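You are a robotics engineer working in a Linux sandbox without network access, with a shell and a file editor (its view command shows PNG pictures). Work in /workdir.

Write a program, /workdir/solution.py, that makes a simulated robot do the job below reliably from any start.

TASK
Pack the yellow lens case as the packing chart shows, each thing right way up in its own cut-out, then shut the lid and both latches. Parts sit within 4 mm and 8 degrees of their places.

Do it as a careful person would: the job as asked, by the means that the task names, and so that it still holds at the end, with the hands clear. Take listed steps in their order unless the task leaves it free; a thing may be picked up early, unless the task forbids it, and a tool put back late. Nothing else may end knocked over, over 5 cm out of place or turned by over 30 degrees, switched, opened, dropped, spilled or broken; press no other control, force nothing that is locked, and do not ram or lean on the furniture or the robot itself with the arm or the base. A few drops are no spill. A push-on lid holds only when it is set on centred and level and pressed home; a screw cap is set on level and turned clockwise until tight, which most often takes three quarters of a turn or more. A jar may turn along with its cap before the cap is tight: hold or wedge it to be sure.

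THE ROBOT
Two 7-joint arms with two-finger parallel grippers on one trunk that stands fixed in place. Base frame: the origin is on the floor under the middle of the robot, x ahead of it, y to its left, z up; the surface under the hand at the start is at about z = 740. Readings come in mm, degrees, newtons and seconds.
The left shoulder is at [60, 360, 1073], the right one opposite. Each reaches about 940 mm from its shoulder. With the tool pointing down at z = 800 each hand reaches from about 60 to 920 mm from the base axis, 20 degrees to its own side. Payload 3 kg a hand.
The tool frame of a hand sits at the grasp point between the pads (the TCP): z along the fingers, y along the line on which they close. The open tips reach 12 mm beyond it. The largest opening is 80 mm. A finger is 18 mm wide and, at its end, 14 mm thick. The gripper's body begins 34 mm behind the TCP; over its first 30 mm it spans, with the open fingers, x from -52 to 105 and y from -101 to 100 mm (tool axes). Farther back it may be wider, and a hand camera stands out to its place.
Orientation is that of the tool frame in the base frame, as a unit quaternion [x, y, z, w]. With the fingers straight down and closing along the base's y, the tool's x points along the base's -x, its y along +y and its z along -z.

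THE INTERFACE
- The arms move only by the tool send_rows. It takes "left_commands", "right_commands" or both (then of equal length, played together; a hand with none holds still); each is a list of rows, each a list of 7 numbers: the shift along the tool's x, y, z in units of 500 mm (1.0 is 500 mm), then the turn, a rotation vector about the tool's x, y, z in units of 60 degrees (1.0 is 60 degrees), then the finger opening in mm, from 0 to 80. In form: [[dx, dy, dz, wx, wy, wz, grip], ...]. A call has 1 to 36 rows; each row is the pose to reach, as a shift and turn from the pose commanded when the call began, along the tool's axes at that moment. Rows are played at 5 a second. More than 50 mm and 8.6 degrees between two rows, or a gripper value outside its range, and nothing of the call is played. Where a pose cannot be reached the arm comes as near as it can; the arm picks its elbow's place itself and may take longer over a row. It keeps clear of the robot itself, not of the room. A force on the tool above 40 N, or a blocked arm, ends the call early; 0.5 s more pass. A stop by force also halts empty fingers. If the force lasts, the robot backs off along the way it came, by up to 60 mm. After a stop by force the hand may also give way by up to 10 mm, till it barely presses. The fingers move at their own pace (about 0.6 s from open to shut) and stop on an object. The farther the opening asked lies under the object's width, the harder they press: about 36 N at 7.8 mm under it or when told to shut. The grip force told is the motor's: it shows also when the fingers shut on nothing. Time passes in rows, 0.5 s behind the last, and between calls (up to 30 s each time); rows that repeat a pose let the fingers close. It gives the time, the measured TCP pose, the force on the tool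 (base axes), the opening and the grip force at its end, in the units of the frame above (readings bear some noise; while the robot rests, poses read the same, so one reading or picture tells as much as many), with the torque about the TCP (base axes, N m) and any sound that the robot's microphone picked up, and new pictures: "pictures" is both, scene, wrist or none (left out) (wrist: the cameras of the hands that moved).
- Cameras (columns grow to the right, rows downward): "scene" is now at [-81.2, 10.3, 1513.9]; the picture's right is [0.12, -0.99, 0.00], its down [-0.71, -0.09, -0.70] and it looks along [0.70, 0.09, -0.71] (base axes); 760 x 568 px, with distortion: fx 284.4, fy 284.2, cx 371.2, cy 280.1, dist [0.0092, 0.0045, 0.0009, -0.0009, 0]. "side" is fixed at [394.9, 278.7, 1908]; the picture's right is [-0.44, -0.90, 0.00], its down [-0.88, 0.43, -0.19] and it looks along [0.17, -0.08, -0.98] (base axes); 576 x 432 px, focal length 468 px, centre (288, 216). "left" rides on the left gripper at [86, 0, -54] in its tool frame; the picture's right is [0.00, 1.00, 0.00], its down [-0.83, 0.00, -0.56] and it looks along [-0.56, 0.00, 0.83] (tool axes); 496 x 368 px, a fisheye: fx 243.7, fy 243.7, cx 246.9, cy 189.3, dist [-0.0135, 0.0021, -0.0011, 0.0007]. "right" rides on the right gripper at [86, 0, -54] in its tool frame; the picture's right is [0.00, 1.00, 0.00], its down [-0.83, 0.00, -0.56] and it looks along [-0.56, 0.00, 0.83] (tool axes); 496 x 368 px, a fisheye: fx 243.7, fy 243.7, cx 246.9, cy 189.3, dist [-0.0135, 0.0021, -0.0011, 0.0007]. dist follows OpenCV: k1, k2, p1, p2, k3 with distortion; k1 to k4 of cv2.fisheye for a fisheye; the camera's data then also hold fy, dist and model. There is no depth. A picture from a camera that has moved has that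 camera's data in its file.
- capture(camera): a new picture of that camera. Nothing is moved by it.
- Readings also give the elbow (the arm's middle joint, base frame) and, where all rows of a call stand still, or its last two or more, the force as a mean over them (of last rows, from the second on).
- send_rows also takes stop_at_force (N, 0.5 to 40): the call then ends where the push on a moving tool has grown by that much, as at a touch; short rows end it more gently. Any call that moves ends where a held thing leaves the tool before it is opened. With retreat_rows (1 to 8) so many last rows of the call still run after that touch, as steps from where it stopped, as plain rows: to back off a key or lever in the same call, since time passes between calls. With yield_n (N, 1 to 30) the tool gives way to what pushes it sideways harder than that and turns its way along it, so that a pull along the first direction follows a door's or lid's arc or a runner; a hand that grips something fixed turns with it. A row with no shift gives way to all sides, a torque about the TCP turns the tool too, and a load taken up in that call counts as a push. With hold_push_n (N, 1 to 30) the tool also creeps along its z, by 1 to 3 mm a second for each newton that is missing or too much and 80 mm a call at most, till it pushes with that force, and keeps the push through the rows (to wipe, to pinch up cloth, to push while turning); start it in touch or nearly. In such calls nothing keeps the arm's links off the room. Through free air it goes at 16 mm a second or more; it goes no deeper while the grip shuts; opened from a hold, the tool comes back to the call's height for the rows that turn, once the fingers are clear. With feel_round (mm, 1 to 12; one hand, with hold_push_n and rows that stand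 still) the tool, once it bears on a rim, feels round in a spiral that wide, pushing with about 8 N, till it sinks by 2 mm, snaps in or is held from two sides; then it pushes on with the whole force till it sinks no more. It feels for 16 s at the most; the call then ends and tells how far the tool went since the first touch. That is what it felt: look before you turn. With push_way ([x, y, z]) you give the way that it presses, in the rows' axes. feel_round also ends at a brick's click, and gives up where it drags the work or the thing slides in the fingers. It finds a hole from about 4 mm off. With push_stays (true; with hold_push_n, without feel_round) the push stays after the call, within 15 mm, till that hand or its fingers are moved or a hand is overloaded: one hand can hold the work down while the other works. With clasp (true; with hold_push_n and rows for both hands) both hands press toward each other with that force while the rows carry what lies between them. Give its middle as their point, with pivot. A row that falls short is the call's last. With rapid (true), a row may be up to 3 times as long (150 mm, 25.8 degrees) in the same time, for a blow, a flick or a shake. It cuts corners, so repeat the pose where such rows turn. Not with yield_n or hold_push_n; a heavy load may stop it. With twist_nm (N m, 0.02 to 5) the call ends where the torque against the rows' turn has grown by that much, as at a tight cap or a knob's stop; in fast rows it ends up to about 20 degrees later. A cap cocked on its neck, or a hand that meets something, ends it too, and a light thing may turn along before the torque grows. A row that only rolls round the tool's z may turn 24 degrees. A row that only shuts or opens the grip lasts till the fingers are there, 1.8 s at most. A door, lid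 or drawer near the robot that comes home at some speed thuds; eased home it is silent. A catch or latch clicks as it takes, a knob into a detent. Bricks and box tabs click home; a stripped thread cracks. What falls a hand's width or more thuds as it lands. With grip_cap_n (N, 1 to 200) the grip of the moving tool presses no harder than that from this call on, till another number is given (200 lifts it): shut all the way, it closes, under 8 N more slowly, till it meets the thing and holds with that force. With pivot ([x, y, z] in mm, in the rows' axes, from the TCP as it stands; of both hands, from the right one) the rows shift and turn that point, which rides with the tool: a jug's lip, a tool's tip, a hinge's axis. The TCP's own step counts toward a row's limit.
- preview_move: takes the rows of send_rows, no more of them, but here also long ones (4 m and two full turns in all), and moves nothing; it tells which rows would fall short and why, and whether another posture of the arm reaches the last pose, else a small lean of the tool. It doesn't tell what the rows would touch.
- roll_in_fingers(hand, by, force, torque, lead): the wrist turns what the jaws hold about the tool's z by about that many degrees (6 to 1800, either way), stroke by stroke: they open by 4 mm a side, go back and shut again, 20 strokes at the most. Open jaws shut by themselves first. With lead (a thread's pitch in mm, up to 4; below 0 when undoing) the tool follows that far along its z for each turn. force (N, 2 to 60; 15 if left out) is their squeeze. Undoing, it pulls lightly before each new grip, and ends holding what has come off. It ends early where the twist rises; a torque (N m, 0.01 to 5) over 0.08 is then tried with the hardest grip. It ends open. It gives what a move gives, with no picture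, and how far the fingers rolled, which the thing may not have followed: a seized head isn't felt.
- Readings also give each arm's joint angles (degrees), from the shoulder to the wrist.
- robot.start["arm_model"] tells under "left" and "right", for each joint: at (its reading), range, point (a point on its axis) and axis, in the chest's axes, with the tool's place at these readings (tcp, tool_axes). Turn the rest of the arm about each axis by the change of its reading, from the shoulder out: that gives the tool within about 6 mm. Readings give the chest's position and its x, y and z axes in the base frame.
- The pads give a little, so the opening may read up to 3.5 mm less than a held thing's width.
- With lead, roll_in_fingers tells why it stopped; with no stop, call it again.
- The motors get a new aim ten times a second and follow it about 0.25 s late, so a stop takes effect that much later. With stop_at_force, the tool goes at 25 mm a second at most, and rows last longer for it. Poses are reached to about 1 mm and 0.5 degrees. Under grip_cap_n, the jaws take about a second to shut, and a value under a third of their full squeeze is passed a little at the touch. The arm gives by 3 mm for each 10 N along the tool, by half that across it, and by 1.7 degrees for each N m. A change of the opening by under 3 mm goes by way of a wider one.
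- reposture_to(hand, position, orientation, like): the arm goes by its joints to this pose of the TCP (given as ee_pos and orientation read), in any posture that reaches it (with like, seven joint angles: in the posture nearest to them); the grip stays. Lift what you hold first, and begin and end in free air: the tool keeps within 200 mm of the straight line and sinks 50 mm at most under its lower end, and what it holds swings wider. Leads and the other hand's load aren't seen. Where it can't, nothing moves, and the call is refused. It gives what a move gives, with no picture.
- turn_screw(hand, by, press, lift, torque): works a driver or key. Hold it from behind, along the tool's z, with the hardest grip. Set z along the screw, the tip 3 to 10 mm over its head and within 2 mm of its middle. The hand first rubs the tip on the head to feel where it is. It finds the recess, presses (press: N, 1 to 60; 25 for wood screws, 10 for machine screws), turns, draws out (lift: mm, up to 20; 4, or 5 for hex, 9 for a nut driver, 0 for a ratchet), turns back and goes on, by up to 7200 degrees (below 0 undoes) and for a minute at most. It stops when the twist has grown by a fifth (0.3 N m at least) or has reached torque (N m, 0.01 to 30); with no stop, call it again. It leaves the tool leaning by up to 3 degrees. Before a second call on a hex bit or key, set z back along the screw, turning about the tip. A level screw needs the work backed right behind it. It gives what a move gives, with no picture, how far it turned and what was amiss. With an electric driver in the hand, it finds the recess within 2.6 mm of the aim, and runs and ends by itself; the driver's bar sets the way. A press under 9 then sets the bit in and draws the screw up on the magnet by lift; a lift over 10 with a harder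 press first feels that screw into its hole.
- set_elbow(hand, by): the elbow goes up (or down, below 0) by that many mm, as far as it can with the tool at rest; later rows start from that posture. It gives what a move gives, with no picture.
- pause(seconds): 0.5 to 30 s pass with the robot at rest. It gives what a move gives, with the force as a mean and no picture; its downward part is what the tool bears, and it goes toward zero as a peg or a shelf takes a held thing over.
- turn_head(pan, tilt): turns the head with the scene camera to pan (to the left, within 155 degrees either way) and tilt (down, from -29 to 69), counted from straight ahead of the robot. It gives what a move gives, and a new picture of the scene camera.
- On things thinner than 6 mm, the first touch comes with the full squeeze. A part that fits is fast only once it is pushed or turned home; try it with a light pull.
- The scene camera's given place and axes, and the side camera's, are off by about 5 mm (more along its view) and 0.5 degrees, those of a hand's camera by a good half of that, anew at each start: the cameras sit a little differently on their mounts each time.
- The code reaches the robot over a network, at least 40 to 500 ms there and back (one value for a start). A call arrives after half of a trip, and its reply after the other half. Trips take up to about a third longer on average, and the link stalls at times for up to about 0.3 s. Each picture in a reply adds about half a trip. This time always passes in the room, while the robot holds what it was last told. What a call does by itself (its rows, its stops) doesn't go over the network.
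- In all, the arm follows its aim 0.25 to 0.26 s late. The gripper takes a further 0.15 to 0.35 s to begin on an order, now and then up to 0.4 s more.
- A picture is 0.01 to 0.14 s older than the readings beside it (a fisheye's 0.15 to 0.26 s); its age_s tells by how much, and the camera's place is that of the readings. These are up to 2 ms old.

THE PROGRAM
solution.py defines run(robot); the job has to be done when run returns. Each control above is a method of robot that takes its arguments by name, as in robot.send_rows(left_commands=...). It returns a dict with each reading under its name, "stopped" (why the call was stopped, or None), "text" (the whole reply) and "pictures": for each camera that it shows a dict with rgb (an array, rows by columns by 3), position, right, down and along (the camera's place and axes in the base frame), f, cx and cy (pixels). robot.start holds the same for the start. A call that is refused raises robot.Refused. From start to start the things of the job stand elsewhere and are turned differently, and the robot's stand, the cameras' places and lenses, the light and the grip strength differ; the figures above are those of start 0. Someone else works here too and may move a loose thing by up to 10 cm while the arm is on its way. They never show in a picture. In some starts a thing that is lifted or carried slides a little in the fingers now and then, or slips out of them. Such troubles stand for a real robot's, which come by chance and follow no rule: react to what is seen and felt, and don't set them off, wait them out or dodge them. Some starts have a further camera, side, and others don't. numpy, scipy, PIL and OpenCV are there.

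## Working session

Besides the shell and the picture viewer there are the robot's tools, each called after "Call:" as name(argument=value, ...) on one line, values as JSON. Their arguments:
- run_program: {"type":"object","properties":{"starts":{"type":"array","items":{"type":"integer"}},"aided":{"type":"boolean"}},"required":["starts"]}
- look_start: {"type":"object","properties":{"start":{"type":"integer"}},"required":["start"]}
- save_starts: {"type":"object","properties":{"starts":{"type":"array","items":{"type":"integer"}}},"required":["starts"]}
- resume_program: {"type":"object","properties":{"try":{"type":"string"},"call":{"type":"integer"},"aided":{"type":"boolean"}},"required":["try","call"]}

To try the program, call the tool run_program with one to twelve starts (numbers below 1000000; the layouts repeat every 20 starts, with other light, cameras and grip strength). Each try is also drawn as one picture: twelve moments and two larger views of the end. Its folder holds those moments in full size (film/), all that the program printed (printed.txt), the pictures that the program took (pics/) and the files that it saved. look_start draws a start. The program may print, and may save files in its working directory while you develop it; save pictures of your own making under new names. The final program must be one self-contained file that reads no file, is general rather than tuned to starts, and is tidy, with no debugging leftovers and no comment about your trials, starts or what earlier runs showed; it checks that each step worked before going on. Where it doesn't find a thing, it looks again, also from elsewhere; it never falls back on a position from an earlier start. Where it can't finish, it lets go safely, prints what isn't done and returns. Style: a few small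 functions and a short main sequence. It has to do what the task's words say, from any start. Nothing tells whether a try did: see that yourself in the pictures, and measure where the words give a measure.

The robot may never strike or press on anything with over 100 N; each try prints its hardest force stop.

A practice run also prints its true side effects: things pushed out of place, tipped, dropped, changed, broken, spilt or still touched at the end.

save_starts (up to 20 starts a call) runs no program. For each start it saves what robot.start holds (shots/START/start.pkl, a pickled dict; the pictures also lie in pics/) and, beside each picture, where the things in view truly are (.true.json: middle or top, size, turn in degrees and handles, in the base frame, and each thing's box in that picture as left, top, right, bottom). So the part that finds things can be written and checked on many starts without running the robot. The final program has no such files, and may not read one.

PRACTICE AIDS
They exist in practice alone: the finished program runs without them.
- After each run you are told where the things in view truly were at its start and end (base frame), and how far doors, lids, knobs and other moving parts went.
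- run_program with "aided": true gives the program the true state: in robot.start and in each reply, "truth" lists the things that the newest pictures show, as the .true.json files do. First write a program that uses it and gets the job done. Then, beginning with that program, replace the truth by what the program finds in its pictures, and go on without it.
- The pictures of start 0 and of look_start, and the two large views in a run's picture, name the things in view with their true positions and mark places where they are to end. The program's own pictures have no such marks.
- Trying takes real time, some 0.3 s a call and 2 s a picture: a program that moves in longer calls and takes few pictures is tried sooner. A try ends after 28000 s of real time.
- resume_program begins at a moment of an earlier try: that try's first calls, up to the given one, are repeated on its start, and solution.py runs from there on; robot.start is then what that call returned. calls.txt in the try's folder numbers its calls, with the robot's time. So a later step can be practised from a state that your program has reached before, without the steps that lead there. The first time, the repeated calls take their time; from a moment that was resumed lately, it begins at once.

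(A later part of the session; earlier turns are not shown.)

View /tmp/a.png

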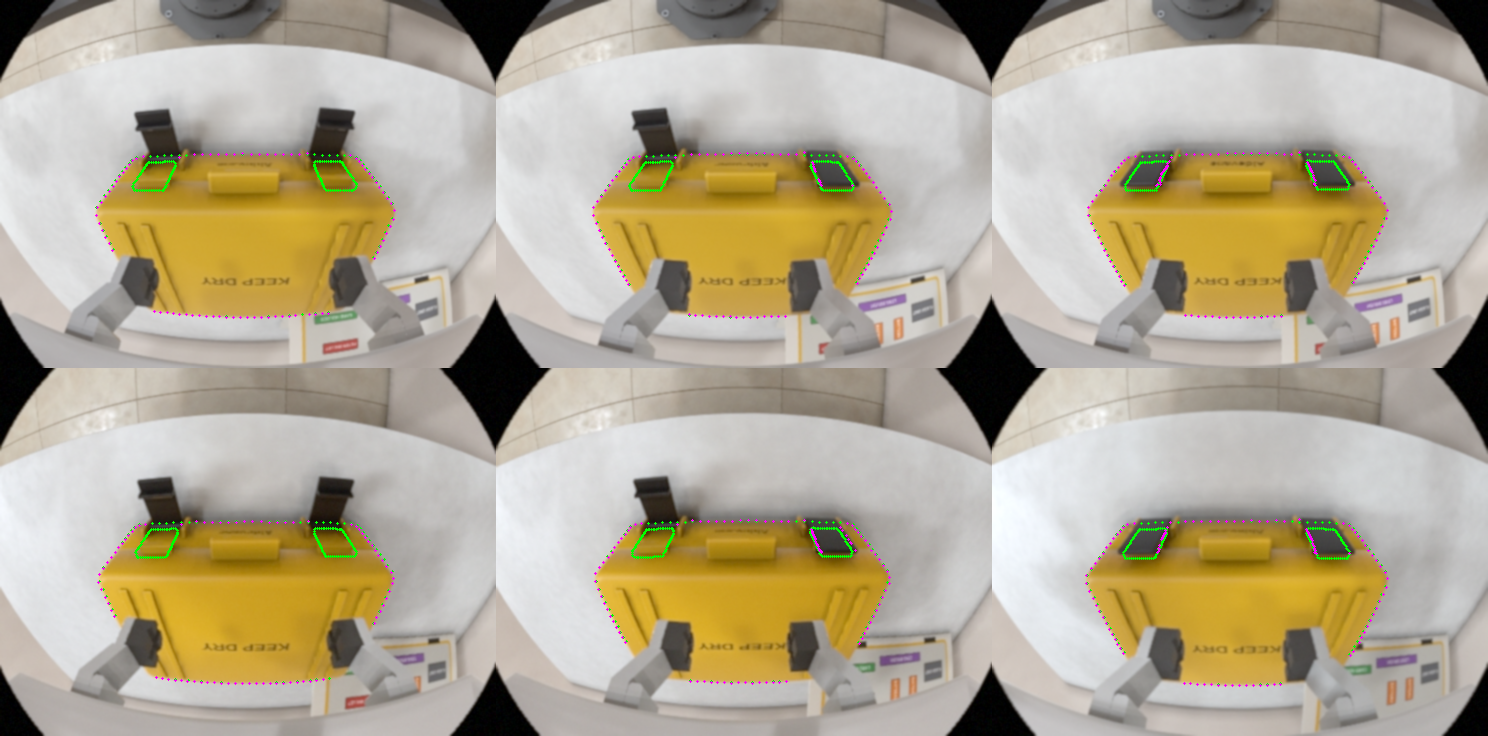

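```bash
cd /workdir; wc -l src/*; cat src/1_geometry.py src/2_models.py
```

```text
  110 src/1_geometry.py
  200 src/2_models.py
  238 src/3_vision.py
  169 src/4_arm.py
  153 src/5_scene.py
  159 src/7_plan.py
  503 src/8_steps.py
 1532 total
"""Packs the yellow lens case as its chart shows, then shuts the lid and both latches.

Lengths are in mm, angles in degrees, poses are 4 x 4 matrices in the base frame. The case's own
frame has its origin on the table under the middle of the body, x toward the hinge and z up.
"""
import itertools
from dataclasses import dataclass, field

import cv2
import numpy as np
from scipy.ndimage import map_coordinates
from scipy.spatial import cKDTree
from scipy.spatial.transform import Rotation

# ---------------------------------------------------------------------------------- geometry

X, Y, Z = np.eye(3)


def frame(at=(0, 0, 0), turn=(0, 0, 0)):
    pose = np.eye(4)
    pose[:3, :3] = cv2.Rodrigues(np.radians(np.array(turn, float)))[0]
    pose[:3, 3] = at
    return pose


def inverse(pose):
    return np.linalg.inv(pose)


def apply(pose, points):
    return points @ np.swapaxes(pose[..., :3, :3], -1, -2) + (pose[:3, 3] if pose.ndim == 2 else pose[:, None, :3, 3])


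def unit(v):
    return v / (np.linalg.norm(v, axis=-1, keepdims=True) + 1e-9)


def turn_of(pose):
    return Rotation.from_matrix(pose[:3, :3]).as_rotvec(degrees=True)


def shifted(pose, by):
    return frame(by) @ pose


def distance(a, b):
    return np.linalg.norm(a[:3, 3] - b[:3, 3])


def angle_between(a, b):
    return np.linalg.norm(turn_of(inverse(a) @ b))


def dot(a, b):
    return (a * b).sum(-1, keepdims=True)


def nudged(pose, change, axes):
    """The pose, shifted and turned about its own origin along the given axes."""
    moved = frame(turn=axes @ change[3:6]) @ pose
    moved[:3, 3] = pose[:3, 3] + axes @ change[:3]
    return moved


def box_points(low, high, step):
    """Points all over the surface of a box."""
    ticks = [np.linspace(a, b, int(np.ceil((b - a) / step)) + 1) for a, b in zip(low, high)]
    grid = np.stack(np.meshgrid(*ticks), -1).reshape(-1, 3)
    return grid[((grid == low) | (grid == high)).any(1)]


class Solids:
    """Boxes and cylinders, each given as (pose, half sizes, is it round about its z)."""

    def __init__(self, solids):
        self.into = inverse(np.array([s[0] for s in solids]))
        self.half = np.array([s[1] for s in solids], float)
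        self.round = [s[2] for s in solids]

    def gaps(self, points, radii=0.0):
        """The gap between each solid (rows) and the nearest ball of each set of balls (columns)."""
        gaps = []
        for into, half, is_round in zip(self.into, self.half, self.round):
            x, y, z = np.abs(into[:3, :3] @ points.reshape(-1, 3).T + into[:3, 3:])
            out = np.array([np.hypot(x, y) - half[0], z - half[2]] if is_round else [x - half[0], y - half[1], z - half[2]])
            gap = np.sqrt((np.maximum(out, 0)**2).sum(0)) + np.minimum(out.max(0), 0)
            gaps.append((gap.reshape(points.shape[:-1]) - radii).min(-1))
        return np.array(gaps)

    def hide(self, points, eye):
        """Which points lie behind a solid as seen from the eye."""
        rays = (points - eye).T
        ways, hidden = rays / np.sqrt((rays**2).sum(0)), np.zeros(len(points), bool)
        for into, half in zip(self.into, self.half):
            start = apply(into, eye)
            cone = start @ start - half @ half
            near = np.flatnonzero(-start @ into[:3, :3] @ ways > (np.sqrt(cone) if cone > 0 else -np.inf))
            if len(near):
                ray = into[:3, :3] @ rays[:, near] + 1e-9
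                a, b = (-half - start)[:, None] / ray, (half - start)[:, None] / ray
                enter, leave = np.minimum(a, b).max(0), np.maximum(a, b).min(0)
                hidden[near] |= (enter < leave) & (enter > 0) & (enter < 0.99)
        return hidden


def block(pose, low, high):
    return pose @ frame(np.add(low, high) / 2), np.subtract(high, low) / 2, False


# ------------------------------------------------------------------------ what things look like

PALE, DARK, RED, ORANGE, YELLOW, GREEN, TEAL, BLUE, PURPLE = (1 << k for k in range(9))
CUT_OUT, GLOSSY = 0, DARK | YELLOW | ORANGE
# Each colour's hues end at this angle, and it counts as plain below this saturation.
HUES = ((13, RED, 0.24), (33, ORANGE, 0.38), (70, YELLOW, 0.38), (150, GREEN, 0.19), (192, TEAL, 0.24), (250, BLUE, 0.28),
        (330, PURPLE, 0.19), (361, RED, 0.24))


@dataclass
class Shape:
    """Coloured skin points (point, normal, colours), edges (point, tangent, normal, colours on
    the left) and the corners of the convex hull, all about the middle of the shape."""
    size: np.ndarray
    skin: np.ndarray
    edges: np.ndarray = field(default_factory=lambda: np.zeros((0, 10)))
    hull: np.ndarray = None
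    round: bool = False
    lettering: np.ndarray = None

    def __post_init__(self):
        self.size = np.array(self.size, float)
        self.tree = cKDTree(self.skin[:, :3])
        self.parts = [(np.zeros(3), self.size / 2)]
        self.spins = np.array([frame(turn=Z * a) for a in range(0, 360, 15 if self.round else 180)])
        self.surface = self.skin[:, :3] if self.hull is None else np.vstack([self.skin[::3, :3], self.hull[::3]])

    def solids(self, pose, margin=0):
        return [(pose @ frame(middle), np.add(half, margin), self.round) for middle, half in self.parts]

    def resting(self, face):
        """The pose on level ground with this face's turn."""
        return frame(Z * (np.abs(face[2, :3]) @ self.size) / 2) @ face


def rows_of(*columns):
    """Stacks per-point columns and constants into one array."""
    count = len(columns[0])
    return np.hstack([np.broadcast_to(c, (count, np.shape(c)[-1] if np.ndim(c) else 1)) for c in columns])


def spokes(count):
    angle = (np.arange(count) + 0.5) * 2 * np.pi / count
    return np.c_[np.cos(angle), np.sin(angle), 0 * angle]


def loop(middle, size, corner=2.0):
    """Points and counter-clockwise tangents on a level circle or rectangle."""
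    if len(size) == 1:
        out = spokes(int(size[0]))
        return middle + out * size[0] / 2, np.cross(Z, out)
    points, tangents = [], []
    for out, depth, length in ((X, *size), (-X, *size), (Y, *size[::-1]), (-Y, *size[::-1])):
        along = np.linspace(-1, 1, int(length / 3))[:, None] * (length / 2 - corner)
        points.append(middle + out * depth / 2 + along * np.cross(Z, out))
        tangents.append(np.cross(Z, out) + 0 * along)
    return np.vstack(points), np.vstack(tangents)


def patch(middle, size, colours, step):
    """Skin points on a level circle or rectangle."""
    ticks = [((np.arange(n) + 0.5) / n - 0.5) * s for s in (size[0], size[-1]) for n in [max(2, round(s / step))]]
    points = np.stack(np.meshgrid(*ticks, [0.0]), -1).reshape(-1, 3)
    if len(size) == 1:
        points = points[np.linalg.norm(points, axis=1) < size[0] / 2 - 1]
    return rows_of(points + middle, Z, colours)


def placed(pose, skin):
    return np.c_[apply(pose, skin[:, :3]), skin[:, 3:6] @ pose[:3, :3].T, skin[:, 6]]


FACES = [frame(turn=t) for t in ((0, 0, 0), (0, 90, 0), (0, 180, 0), (90, 0, 0), (0, -90, 0), (-90, 0, 0))]
UPRIGHT, ON_EDGE, UPSIDE_DOWN, FLAT = FACES[:4]


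def brick(size, colours, corner, step=7):
    """A box with rounded edges."""
    skin = []
    for face in FACES:
        a, b, c = np.abs(face[:3, :3].T @ size)
        skin.append(placed(face, patch(Z * c / 2, (a - 2, b - 2), colours, step)))
    bulge = unit(np.array(list(itertools.product((0, 0.5, 1), repeat=3))[1:])) * corner
    signs = np.array(list(itertools.product((-1, 1), repeat=3)))
    hull = signs[:, None] * (np.array(size) / 2 - corner + bulge)
    return Shape(size, np.vstack(skin), hull=hull.reshape(-1, 3))


def lettered(shape, *marks):
    """Adds pale marks, each given as (face, middle, size), and their twins on the opposite side."""
    front = np.vstack([placed(frame(middle) @ face, patch(0 * Z, size, PALE, 1.5)) for face, middle, size in marks])
    shape.lettering = np.vstack([placed(spin, front) for spin in shape.spins])
    return shape


def lathe(height, profile, hull_from=0):
    """A round thing from its profile: (radius, height, colours up to the next point), from the top."""
    skin, edges, hull = [], [np.zeros((0, 10))], []
    for k, ((r0, z0, colours), (r1, z1, below)) in enumerate(zip(profile, profile[1:])):
        def ring(part, count):
            out = spokes(count)
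            return (out * (r0 + part * (r1 - r0)) + Z * (z0 + part * (z1 - z0) - height / 2),
                    unit(out * (z0 - z1) + Z * (r1 - r0)))
        rings = max(1, round(np.hypot(r1 - r0, z1 - z0) / 6))
        for part in (np.arange(rings) + 0.5) / rings:
            skin.append(rows_of(*ring(part, 4 + int((r0 + r1) / 2.5)), colours))
        points, normals = ring(1, 48)
        if k >= hull_from:
            hull.append(points)
        if not colours & below and (k == 0 or r0 == r1):
            way = -1 if colours == PALE else 1
            edges.append(rows_of(points, way * np.cross(Z, spokes(48)), normals, colours if way > 0 else below))
    width = 2 * max(p[0] for p in profile)
    return Shape((width, width, height), np.vstack(skin), np.vstack(edges), np.vstack(hull), True)


def flash_unit():
    shape = brick((56, 34, 74), DARK, 3)
    x, y, z = shape.skin[:, :3].T
    shape.skin[(z > 10) & (np.abs(y) > 16), 6] = DARK | PALE
    shape.skin[z > 36.5, 6] = np.where((np.abs(x) < 22) & (np.abs(y) < 13), PALE, DARK)[z > 36.5]
    shape.edges = rows_of(*loop(Z * 37.2, (44.8, 27.2)), Z, PALE)
    return shape


WIDE = lathe(60, [(0, 60, GLOSSY), (20.2, 60, RED), (26, 60, RED | DARK), (27.6, 59, RED | DARK), (28, 55.5, RED), (28, 41, DARK),
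                  (28, 16, DARK), (26.5, 8, DARK), (22.5, 0, GLOSSY), (0, 0, GLOSSY)])
PORTRAIT = lathe(76, [(0, 76, GLOSSY), (18, 76, PALE), (23, 76, DARK | PALE), (25, 74, DARK | PALE), (25, 70, PALE),
                      (25, 54, DARK), (25, 20, DARK | PALE), (23.5, 9, DARK | PALE), (20.5, 9, DARK), (20.5, 0, GLOSSY),
                      (0, 0, GLOSSY)])
FISHEYE = lathe(50, [(0, 50, GLOSSY), (16.2, 50, BLUE), (21, 50, BLUE), (22.5, 48, BLUE), (22.5, 24, BLUE | DARK),
                     (22.5, 14, BLUE), (21.3, 7, DARK), (18, 0, GLOSSY), (0, 0, GLOSSY)])
BLOWER = lathe(86, [(0, 86, DARK), (2, 86, DARK), (5, 64, TEAL), (11, 62, TEAL), (17, 57, TEAL), (20, 51, TEAL),
                    (21, 44, TEAL), (21, 20, TEAL), (20, 11, TEAL), (17, 4, TEAL), (13, 0, TEAL), (0, 0, TEAL)], 1)
BLOWER.parts = [(Z * -15, (21, 21, 28)), (Z * 28, (8, 8, 15))]
FLASH = flash_unit()
BATTERY = lettered(brick((38, 20, 54), ORANGE, 2.5), (FLAT, (0, -10, 10), (26, 9)))
WALLET = lettered(brick((58, 18, 58), RED, 3), (FLAT, (0, -9, 12), (44, 8)))
CARDS = lettered(brick((70, 14, 46), GREEN, 3), (FLAT, (0, -7, 10), (40, 9)))
BRUSH = lettered(brick((96, 16, 22), PURPLE, 4), (UPRIGHT, (27.5, 0, 11), (8, 10)),
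                 (FLAT, (27.5, -7.5, 8), (8, 3)), (FLAT, (-27.5, -7.5, 8), (8, 3)))

# The chart, in the order of packing: name, shape, telling colour, the middle of its cut-out's floor
# and its turn in the case's frame, and the height above its foot at which the pads take it.
CHART = (("air blower", BLOWER, TEAL, (46, -105, 10), 0, 58),
         ("fisheye lens", FISHEYE, BLUE, (46, -48, 36), 0, 46),
         ("portrait lens", PORTRAIT, DARK, (46, 18, 16), 0, 70),
         ("wide lens", WIDE, RED, (46, 94, 30), 0, 53),
         ("lens brush", BRUSH, PURPLE, (-70, 6, 50), 90, 21),
         ("card holder", CARDS, GREEN, (-62, -86, 38), 90, 41),
         ("filter wallet", WALLET, RED, (-14, -80, 28), 90, 52),
         ("battery", BATTERY, ORANGE, (-20, 34, 32), 0, 48),
         ("battery", BATTERY, ORANGE, (-20, -8, 32), 0, 48),
         ("flash unit", FLASH, DARK, (-40, 92, 18), 90, 66))
FOAM, RIM, LID_TOP = 60, 64, 108
HINGE, TAB, LID_OPEN = (100, 0, 64), np.array([-112, 0, 80]), 100
LATCH_PIVOTS, LATCH_OPEN = {"left": (-101, 85, 30), "right": (-101, -85, 30)}, 70


def cut_out_size(shape, turn):
    return shape.size[:1] + 2 if shape.round else shape.size[[1, 0] if turn else [0, 1]] + 2


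def lid_frame(angle):
    """Carries points of the shut lid to where they are at this opening, in the case's frame."""
    return frame(HINGE, Y * angle) @ frame(np.negative(HINGE))


def latch_frame(side, angle):
    return frame(LATCH_PIVOTS[side], -Y * angle)


def open_case():
    body = placed(frame(Z * 32), brick((190, 280, 64), YELLOW, 8, 20).skin)
    lid = placed(frame(Z * 86), brick((190, 280, 44), YELLOW, 8, 20).skin)
    body[body[:, 5] > 0.5, 6] = DARK | BLUE
    rim = loop(Z * RIM, (185, 275))[0][::3]
    lining = patch(Z * 98, (160, 250), DARK, 20) * (1, 1, 1, 1, 1, -1, 1)
    lid = np.vstack([lid[lid[:, 5] > -0.5], lining, rows_of(rim, -Z, YELLOW)])
    points, tangents = loop(Z * FOAM, (179, 269), 10)
    inward = np.cross(Z, tangents)
    edges = [rows_of(points, -tangents, inward + 0.05 * Z, YELLOW)[::2],
             rows_of(points + 3 * Z, -tangents, -inward + 0.05 * Z, YELLOW)[::2]]
    for _, shape, _, (x, y, _), turn, _ in CHART:
        edges.append(rows_of(*loop(np.array([x, y, FOAM]), cut_out_size(shape, turn)), Z, CUT_OUT))
    return Shape((190, 280, 64), np.vstack([body, rows_of(rim, Z, YELLOW), placed(lid_frame(LID_OPEN), lid)]), np.vstack(edges))


def chart_print(scale=1.325):
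    marks = [(np.array([x, y, 0]) * scale, (cut_out_size(shape, turn) - 2) * scale, colour)
             for _, shape, colour, (x, y, _), turn, _ in CHART if colour != DARK and shape is not WIDE]
    return Shape((310, 420, 0), np.vstack([patch(*mark, 8) for mark in marks]),
                 np.vstack([rows_of(*loop(middle, size), Z, colour) for middle, size, colour in marks]))


CASE = open_case()
BOARD, BOARD_REST = chart_print(), frame(Z * 127.5, Y * -60)
SHUT_CASE, LATCH = brick((190, 280, LID_TOP), YELLOW, 8, 20), brick((6, 30, 44), DARK, 1)
```

```bash
cd /workdir; cat src/3_vision.py src/4_arm.py
```

```text
# ------------------------------------------------------------------------------------ vision

def colour_labels(rgb):
    """The picture balanced to its own white, and one colour label for each pixel."""
    image = cv2.GaussianBlur(rgb.astype(np.float32), (0, 0), 0.7)
    pixels = image[::3, ::3].reshape(-1, 3)
    pixels = pixels[(pixels.min(1) > 0.6 * pixels.max(1)) & (pixels.min(1) > 8)]
    bright = pixels.sum(1)
    low, high = np.percentile(bright, (70, 95))
    image /= np.median(pixels[(bright >= low) & (bright <= high)], axis=0)
    hue, saturation, value = cv2.split(cv2.cvtColor(image, cv2.COLOR_RGB2HSV))
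    tops, colours, least = map(np.array, zip(*HUES))
    band = np.searchsorted(tops, hue)
    plain = (saturation < least[band]) | (saturation * value < 0.09)
    return image, np.where(plain, np.where(value < 0.47, DARK, PALE), colours[band])


class View:
    """A picture with its camera. Mount is the camera's correction, shared by all its pictures."""

    def __init__(self, picture, mount, blinds=()):
        self.picture, self.mount, self.blinds = picture, mount, list(blinds)
        self.image, self.labels = colour_labels(picture["rgb"])
        self.told = frame(picture["position"])
        axes = np.array([picture["right"], picture["down"], picture["along"]]).T
        self.told[:3, :3] = Rotation.from_matrix(axes).as_matrix()
        self.fisheye = picture.get("model") == "fisheye"
        self.lens = np.array(picture.get("dist", np.zeros(5)), float)
        self.focal = np.array([picture["f"], picture.get("fy", picture["f"])])
        self.centre = np.array([picture["cx"], picture["cy"]])

    def pose(self, change=0.0):
        mount = self.mount + change
        return self.told @ frame(mount[:3], mount[3:])

    def eye(self):
        return self.pose()[:3, 3]

    def pixels(self, points, change=0.0):
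        local = apply(inverse(self.pose(change)), points)
        side, k = np.hypot(local[..., 0], local[..., 1]) + 1e-9, self.lens
        if self.fisheye:
            t = np.arctan2(side, local[..., 2])
            radius = t * (1 + t**2 * (k[0] + t**2 * (k[1] + t**2 * (k[2] + t**2 * k[3]))))
        else:
            t = side / np.maximum(local[..., 2], 1)
            radius = t * (1 + t**2 * (k[0] + t**2 * k[1]))
        return local[..., :2] * (radius / side)[..., None] * self.focal + self.centre

    def shows(self, points, solids):
        """The points' pixels, and which points are in the picture and not hidden."""
        pixels = self.pixels(points)
        shown = ((pixels > 3) & (pixels < np.array(self.labels.shape[::-1]) - 4)).all(-1)
        if self.fisheye:
            shown &= np.linalg.norm(pixels - self.centre, axis=-1) < 0.49 * self.labels.shape[1]
        if self.blinds or solids:
            shown[shown] = ~Solids(self.blinds + list(solids)).hide(points[shown], self.eye())
        return pixels, shown

    def index(self, pixels):
        whole = np.clip(np.rint(pixels), 0, np.array(self.labels.shape[::-1]) - 1).astype(int)
        return whole[..., 1], whole[..., 0]

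    def label_at(self, pixels):
        return self.labels[self.index(pixels)]

    def votes(self, colour, points, solids):
        """1 for the points that show close to this colour, -0.6 for those that show far from it."""
        pixels, shown = self.shows(points, solids)
        away = cv2.distanceTransform((self.labels != colour).astype(np.uint8), cv2.DIST_L2, 3)[self.index(pixels)]
        return shown * np.where(away * np.linalg.norm(points - self.eye(), axis=1) < 18 * self.focal[0], 1, -0.6)

    def colour_at(self, pixels):
        where = [pixels[..., 1], pixels[..., 0]]
        return np.stack([map_coordinates(self.image[..., k], where, order=1, mode="nearest") for k in range(3)], -1)


def likeness(shape, poses, views, solids=(), most=160, on_dark=False):
    """How well the pictures' colours fit the shape at each pose (0 to 1), and how well it shows (0 to about 1).
    On a dark ground, its dark parts don't count as showing."""
    skin = shape.skin[(shape.skin[:, 6] != DARK | PALE)]
    skin = skin[np.random.default_rng(0).permutation(len(skin))[:most]]
    colours = skin[:, 6].astype(int)
    groups, glancing = (colours[:, None] == np.unique(colours)).astype(float), np.where(colours == GLOSSY, 0.45, 0.1)
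    points, normals = apply(poses, skin[:, :3]), skin[:, 3:6] @ np.swapaxes(poses[:, :3, :3], 1, 2)
    right, total = np.zeros((2, len(poses), groups.shape[1]))
    for view in views:
        ray = view.eye() - points
        pixels, shown = view.shows(points, solids)
        weight = shown * np.maximum((unit(ray) * normals).sum(-1) - glancing, 0) * (view.focal[0] / np.linalg.norm(ray, axis=-1))
        labels = view.label_at(pixels)
        agrees = (labels & colours) > 0
        weight = weight * np.where(agrees | (labels <= DARK), 1, 0.5)
        right, total = right + (weight * agrees) @ groups, total + weight @ groups
    share = np.sqrt(total) + 1e-9
    score = np.exp((np.log((right + 0.05) / (total + 0.5)) * share).sum(1) / share.sum(1))
    return score, total[:, np.unique(colours) & DARK * on_dark == 0].sum(1) / len(skin)


def outline(shape, eye):
    """Points, tangents and inner colours of the edges that show from an eye in the shape's frame."""
    edges = shape.edges[(unit(eye - shape.edges[:, :3]) * shape.edges[:, 6:9]).sum(1) > 0.1]
    edges = edges[:, [0, 1, 2, 3, 4, 5, 9]]
    if shape.hull is not None:
        ahead = unit(-eye)
        right = unit(np.cross(ahead, (0.31, 0.53, 0.79)))
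        rays = shape.hull - eye
        flat = np.c_[rays @ right, rays @ np.cross(right, ahead)] / (rays @ ahead)[:, None]
        corners = shape.hull[cv2.convexHull(flat.astype(np.float32), returnPoints=False)[:, 0]]
        sides = np.roll(corners, -1, 0) - corners
        lengths = np.linalg.norm(sides, axis=1)
        ends = np.cumsum(lengths)
        marks = np.arange(1, ends[-1], max(2, ends[-1] / 120))
        k = np.searchsorted(ends, marks)
        points = corners[k] + unit(sides[k]) * (marks - ends[k] + lengths[k])[:, None]
        colours = shape.skin[shape.tree.query(points)[1], 6]
        edges = np.vstack([edges, np.c_[points, unit(sides[k]), colours][colours != DARK | PALE]])
    return edges[:, :3], edges[:, 3:6], edges[:, 6].astype(int)


def match_edges(shape, pose, view, solids, reach):
    """Looks up to reach mm across each edge of the shape for that edge in the picture. Gives the edge
    points, the pixels found for them, the edges' normals there, and how many were looked for."""
    points, tangents, colours = outline(shape, apply(inverse(pose), view.eye()))
    pixels, shown = view.shows(apply(pose, points), solids)
    points, tangents, colours, pixels = points[shown], tangents[shown], colours[shown, None], pixels[shown]
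    along = unit(view.pixels(apply(pose, points + 0.1 * tangents)) - pixels)
    normals = np.c_[-along[:, 1], along[:, 0]]
    reach = np.clip(reach * view.focal[0] / np.linalg.norm(view.eye() - pose[:3, 3]), 2, 40)
    steps = np.arange(-np.ceil(reach) - 4, np.ceil(reach) + 4.1, 0.5)
    lines = pixels[:, None] + steps[:, None] * normals[:, None]
    seen, inside = view.colour_at(lines), (view.label_at(lines) & colours) > 0
    signal = np.where(colours == CUT_OUT, 22 * (0.6 * seen[..., 2] - seen[..., 0]), inside)
    summed = np.cumsum(signal, axis=1)
    fall = (2 * summed[:, 7:-8] - summed[:, 3:-12] - summed[:, 11:-4]) / 4
    best = (np.minimum(fall, 1 + 0.1 * fall) * np.exp(-0.5 * (steps[7:-8] / reach)**2)).argmax(1)
    row = np.arange(len(points))[:, None]
    near = 7 + best[:, None] + np.arange(-3, 4)
    slope = np.where(colours == CUT_OUT, np.maximum(-np.diff(signal, axis=1), 0),
                     np.linalg.norm(np.diff(seen**2, axis=1), axis=-1))[row, near]**2
    offset = (slope * (steps[near] + 0.25)).sum(1) / (slope.sum(1) + 1e-12)
    found = fall[row[:, 0], best] > 0.55
    expected = found | (colours[:, 0] > PALE) & ~inside.all(1) | (colours[:, 0] > DARK) | (colours[:, 0] == CUT_OUT)
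    return points[found], (pixels + offset[:, None] * normals)[found], normals[found], expected.sum()


ON_TABLE, ANY_WAY = (30, 30, 1e-3, 1e-3, 1e-3, 30), (8, 8, 8, 15, 15, 15)
MOUNT_SLACK = (3, 3, 5, 0.4, 0.4, 0.4)


def fit(shape, pose, views, solids=(), slack=ON_TABLE, reaches=(8, 4, 2, 1), axes=np.eye(3), calibrate=False):
    """Moves the pose, within its slack along the axes, till the shape's edges lie on those in the
    pictures; it can correct the cameras' mounts as well. Gives the pose and the share of edges that fit."""
    mounts = list({id(v.mount): v.mount for v in views}.values()) if calibrate else []
    slot = {id(m): slice(6 * k + 6, 6 * k + 12) for k, m in enumerate(mounts)}
    stiffness = 1 / np.r_[slack, MOUNT_SLACK * len(mounts)]**2
    change, start = np.zeros(len(stiffness)), pose
    for reach in reaches:
        matches = [match_edges(shape, pose, view, solids, reach) for view in views]

        def misses(state):
            moved = nudged(start, state, axes)
            return np.concatenate([
                ((v.pixels(apply(moved, points), state[slot[id(v.mount)]] if mounts else 0.0) - found) * normals).sum(1)
                for v, (points, found, normals, _) in zip(views, matches)])

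        miss, step = misses(change), 0 * change
        slopes = np.stack([(misses(change + 0.01 * way) - miss) / 0.01 for way in np.eye(len(change))], 1)
        prior = np.concatenate([change[:6], *mounts])
        for scale in np.geomspace(max(reach, 1), max(reach / 4, 0.5), 6):
            weights = 0.5 / (1 + ((miss + slopes @ step) / scale)**2)**2
            step = -np.linalg.solve(slopes.T * weights @ slopes + np.diag(stiffness), slopes.T @ (weights * miss) + stiffness * prior)
        change[:6] += step[:6]
        for mount in mounts:
            mount += step[slot[id(mount)]]
        pose = nudged(start, change, axes)
    return pose, (np.abs(miss + slopes @ step) < 1.2).sum() / (sum(m[3] for m in matches) + 10)


def grid(low, high, step):
    """Level points from one corner to the other."""
    ticks = [np.arange(a, b + 1e-6, step) for a, b in zip(low[:2], high[:2])]
    return np.stack(np.meshgrid(*ticks, [low[2]]), -1).reshape(-1, 3)


def scattered(rest, spots, yaws):
    """The resting pose, turned to each yaw and set down at each spot."""
    poses = np.repeat([frame(turn=Z * yaw) @ rest for yaw in yaws], len(spots), 0)
    poses[:, :3, 3] += np.tile(spots, (len(yaws), 1))
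    return poses


def follow(shape, pose, views, solids=(), slack=ON_TABLE, **options):
    """The fitted pose and its quality, from 0 to 1."""
    if shape.round and abs(pose[2, 2]) > 0.99 and "axes" not in options:
        slack = (*slack[:5], 1e-3)
    pose, share = fit(shape, pose, views, solids, slack, **options)
    return pose, np.sqrt(share) * likeness(shape, pose[None], views, solids)[0][0]


def search(shape, poses, views, solids=(), slack=ON_TABLE, step=8, tries=4, flips=FACES[:1]):
    """Refines the likeliest of these poses, each also with these flips. Gives the best one and its quality."""
    def weigh(poses, most):
        score, seen = np.hstack([likeness(shape, poses[k:k + 2000], views, solids, most, slack is ANY_WAY)
                                 for k in range(0, len(poses), 2000)])
        return score, seen / (seen + 0.02)

    chance, spread = np.random.default_rng(0), np.minimum(slack, (step,) * 3 + (10,) * 3)
    found, merits = [(None, 0.0)], np.prod(weigh(poses, 100), 0) if len(poses) else np.zeros(1)
    while len(found) <= tries * len(flips) and merits.max() > 0.25:
        pose = poses[merits.argmax()]
        merits[(np.linalg.norm((poses - pose)[:, :3, 3], axis=1) < 2.5 * step)
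               & (np.abs((poses[:, :3, :3] * pose[:3, :3]).sum(1))[:, [0, 2]].min(1) > 0.83)] = 0
        for size in (1, 0.6, 0.6, 0.3, 0.3)[::1 if slack is ANY_WAY else 2]:
            near = np.array([nudged(pose, change, np.eye(3)) for change in [0 * spread, *chance.normal(0, size * spread, (150, 6))]])
            pose = near[np.prod(weigh(near, 250), 0).argmax()]
        for flip in flips:
            fitted, quality = follow(shape, pose @ flip, views, solids, slack)
            found.append((fitted, quality * np.sqrt(weigh(fitted[None], 250)[1][0])))
    return max(found, key=lambda pair: pair[1])


def read_top(shape, pose, views, solids):
    """Of the poses that have the same outline, the one whose lettering lies where the pictures are palest."""
    def paleness(pose):
        marks, seen = placed(pose, shape.lettering), [np.zeros(1)]
        for view in views:
            pixels, shown = view.shows(marks[:, :3], solids)
            colours = view.colour_at(pixels[shown & (dot(unit(view.eye() - marks[:, :3]), marks[:, 3:6])[:, 0] > 0.25)])
            seen.append(colours.min(1) / (colours.max(1) + 1e-3))
        return np.concatenate(seen).mean()

    if shape.lettering is None:
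        return pose
    note("top", np.round([paleness(pose @ frame(turn=Y * turn)) for turn in range(0, 360, 90)], 2).tolist())
    return max((pose @ frame(turn=Y * turn) for turn in range(0, 360, 90 if shape.size[0] == shape.size[2] else 180)), key=paleness)


# -------------------------------------------------------------------------------------- arms

class Trouble(Exception):
    """A step did not go as planned."""


def tool(at, yaw=0.0, tilt=0.0):
    """Fingers down, closing along y, camera toward -x; then leaned away from the camera and turned."""
    return frame(at, Z * yaw) @ frame(turn=Y * (180 + tilt))


def yaw_of(pose):
    return np.degrees(np.arctan2(-pose[0, 1], pose[1, 1]))


PALM = np.vstack([rows_of(box_points(low, high, step), 3) for low, high, step in (
    ((-15, -101, -50), (15, 101, -34), 16), ((-22, -101, -100), (22, 101, -70), 26),
    ((-53, -17, -85), (-29, 17, -44), 21), ((-40, -88, -155), (40, 88, -120), 45))]
    + [[(92, 0, -66, 24), (60, 0, -80, 12), (0, 0, -120, 48), (0, 0, -207, 60), (0, 0, -250, 50)]])
FINGER = np.array([(x, y, z) for x in (-9, -3, 3, 9) for y, z in (
    (0, 12), (7, 12), (14, 12), (14, 2), (14, -8), (20, -18), (26, -28), (0, 2), (0, -8), (6, -25))], float)
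UPPER_ARM, FOREARM = 326.6, 392.8
JOINTS_LOW, JOINTS_HIGH = (-100, -70, -1, 49, -95, 10, -195), (100, 88, 1, 167, 95, 160, 105)


def corner_angle(a, b, opposite):
    return np.arccos(np.clip((a**2 + b**2 - opposite**2) / (2 * a * b), -1, 1))


def hand_balls(opening):
    finger = FINGER + Y * opening / 2
    return np.vstack([rows_of(finger, 0), rows_of(finger * (1, -1, 1), 0), PALM])


@dataclass
class Load:
    """A thing in the fingers, its pose in the tool's frame and its width between the pads."""
    thing: "Thing"
    held: np.ndarray
    width: float

    def points(self):
        return apply(self.held, self.thing.shape.surface)


class Arm:
    """One arm: where it can go, and the calls that take it there."""

    def __init__(self, robot, side):
        self.robot, self.side, self.sign = robot, side, 1 if side == "left" else -1
        self.reply, self.heard = robot.start, ""
        self.shoulder = (np.array(robot.start["chest position"])
                         + robot.start["arm_model"][side]["point"][0] @ np.array(robot.start["chest axes"]))
        self.aim, self.opening = self.pose(), min(80.0, self.reading("grip_width"))
        self.mount, self.load, self.retreat = np.zeros(6), None, []

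    def reading(self, name):
        return self.reply[f"{self.side}_{name}"]

    def pose(self):
        return frame(self.reading("ee_pos"), Rotation.from_quat(self.reading("orientation")).as_rotvec(degrees=True))

    def posture(self, poses):
        """With the elbow straight up: which poses are in easy reach, the joint angles, balls round the forearm."""
        ahead = poses[:, :3, 2]
        flange = poses[:, :3, 3] - 207 * ahead
        forearm = unit(unit(flange - self.shoulder) - 0.6 * Z)
        for _ in range(8):
            out = unit(forearm - dot(forearm, ahead) * ahead)
            wrist = flange - 88 * out
            span, level = np.linalg.norm(wrist - self.shoulder, axis=1, keepdims=True), unit(wrist - self.shoulder)
            dip = corner_angle(span, FOREARM, UPPER_ARM) + np.radians(12.1)
            forearm = level * np.cos(dip) - unit(Z - level[:, 2:] * level) * np.sin(dip)
        inward, across = self.sign * np.cross(ahead, out), self.sign * unit(np.cross(level, Z))
        joints = np.degrees(np.hstack([
            -self.sign * np.arctan2(level[:, 1:2], level[:, :1]),
            np.arccos(level[:, 2:]) - corner_angle(span, UPPER_ARM, FOREARM), 0 * span,
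            np.pi - corner_angle(UPPER_ARM, FOREARM, span),
            -self.sign * np.arctan2(dot(np.cross(across, inward), forearm), dot(across, inward)),
            np.arccos(dot(forearm, ahead)),
            np.arctan2(dot(poses[:, :3, 0], inward), -dot(poses[:, :3, 0], out))])) + (0, -14.6, 0, 26.7, 0, 0, 0)
        joints[:, 6] = (joints[:, 6] + 225) % 360 - 225
        balls = [wrist + inward * aside - forearm * back for aside, back in ((0, 0), (85, 0), (75, 80), (45, 170), (0, 270))]
        return ((joints > JOINTS_LOW) & (joints < JOINTS_HIGH)).all(1), joints, np.stack(balls, 1)

    def balls(self, poses, opening):
        """Middles and radii of balls that cover the hand and the forearm at each pose."""
        hand = hand_balls(opening)
        return (np.concatenate([apply(poses, hand[:, :3]), self.posture(poses)[2]], 1),
                np.r_[hand[:, 3], 62, 58, 52, 62, 72])

    def solids(self, pose):
        """The arm at this pose, for the other one to keep clear of."""
        middles, radii = self.balls(pose[None], 80)
        return [block(pose, (-25, -103, -100), (25, 103, -30)), block(pose, (-45, -92, -160), (45, 92, -100)),
                *[(frame(middle), (radius,) * 3, True) for middle, radius in zip(middles[0], radii) if radius > 20]]

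    def line(self, keys, step=35.0, turn=8.0):
        """Poses along straight lines through the keys, turning the way that the last joint allows."""
        poses, twists = [keys[0]], self.posture(np.array(keys))[1][:, 6]
        for a, b, twist in zip(keys, keys[1:], self.sign * np.diff(twists)):
            yaw = twist + (yaw_of(b) - yaw_of(a) - twist + 180) % 360 - 180
            lean = turn_of(inverse(a) @ frame(turn=-Z * yaw) @ b)
            count = int(max(distance(a, b) / step, (abs(yaw) + np.linalg.norm(lean)) / turn) + 0.999) or 1
            for part in np.arange(1, count + 1) / count:
                poses.append(frame(turn=Z * yaw * part) @ a @ frame(turn=lean * part))
                poses[-1][:3, 3] = a[:3, 3] + part * (b[:3, 3] - a[:3, 3])
        return np.array(poses)

    def send(self, poses, **options):
        """Plays the poses as rows. Gives the reason if the robot stopped early."""
        for first in range(0, len(poses), 36):
            steps = inverse(self.aim) @ np.array(poses[first:first + 36])
            rows = [[*map(float, s[:3, 3] / 500), *map(float, turn_of(s) / 60), float(self.opening)] for s in steps]
            self.reply = self.robot.send_rows(**{f"{self.side}_commands": rows}, **options)
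            self.heard += self.reply["text"]
            self.aim = self.aim @ steps[-1]
            if self.reply["stopped"] or distance(self.aim, self.pose()) > 15:
                self.aim = self.pose()
                return self.reply["stopped"] or "it fell short"
        return None

    def move(self, *keys, step=35.0, turn=8.0, **options):
        stop = self.send([*self.line([self.aim, *keys], step, turn)[1:], keys[-1]], **options)
        if stop:
            raise Trouble(f"the {self.side} arm stopped: {stop}")

    def swing(self, keys):
        """Goes by the joints, which keeps the elbow up, in hops short enough to stay near the straight lines."""
        for key in keys:
            path = self.line([self.aim, key], 10, 3)
            steps = np.linalg.norm(np.diff(path[:, :3], axis=0), axis=1)
            gone = np.cumsum(np.hypot(steps[:, 3] / 160, steps[:, 2] / 0.4))
            for pose in [*path[1:][np.searchsorted(gone, np.linspace(0, gone[-1], int(gone[-1]) + 2)[1:-1])], key]:
                self.reply = self.robot.reposture_to(
                    hand=self.side, position=pose[:3, 3].tolist(), orientation=Rotation.from_matrix(pose[:3, :3]).as_quat().tolist(),
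                    like=self.posture(pose[None])[1][0].tolist())
                self.aim = self.pose() if self.reply["stopped"] else pose
                if self.reply["stopped"]:
                    raise Trouble(f"the {self.side} arm stopped: {self.reply['stopped']}")

    def feel(self, *keys, force=5.0):
        """Moves slowly and tells whether a touch ended the move."""
        return bool(self.send(self.line([self.aim, *keys], 4, 2)[1:], stop_at_force=force))

    def settle(self, goal, within=0.8):
        """Steers the aim till the measured pose is the goal."""
        for _ in range(3):
            miss = np.r_[(goal - self.pose())[:3, 3], turn_of(goal @ inverse(self.pose()))]
            if np.linalg.norm(miss * (1, 1, 0.3, 0.7, 0.7, 0.7)) < within:
                return
            self.send([nudged(self.aim, 0.75 * np.clip(miss, -4, 4), np.eye(3))])

    def grip(self, opening, **options):
        self.opening = opening
        self.send([self.aim] * (5 if opening == 0 else 3), **options)
        return self.reading("grip_width")

    def holds(self):
        return self.load is not None and self.reading("grip_width") > self.load.width - 8

    def look(self):
        pose, gap = self.pose(), self.reading("grip_width") / 2
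        blinds = [block(pose, (-25, -103, -100), (19, 103, -33))]
        for side in (pose, pose @ frame(turn=Z * 180)):
            blinds += [block(side, (-11, gap - 0.5, -12), (11, gap + 16, 13.5)), block(side, (-12, gap + 2, -40), (12, gap + 29, -8))]
        return View(self.robot.capture(camera=self.side)["pictures"][self.side], self.mount, blinds)
```

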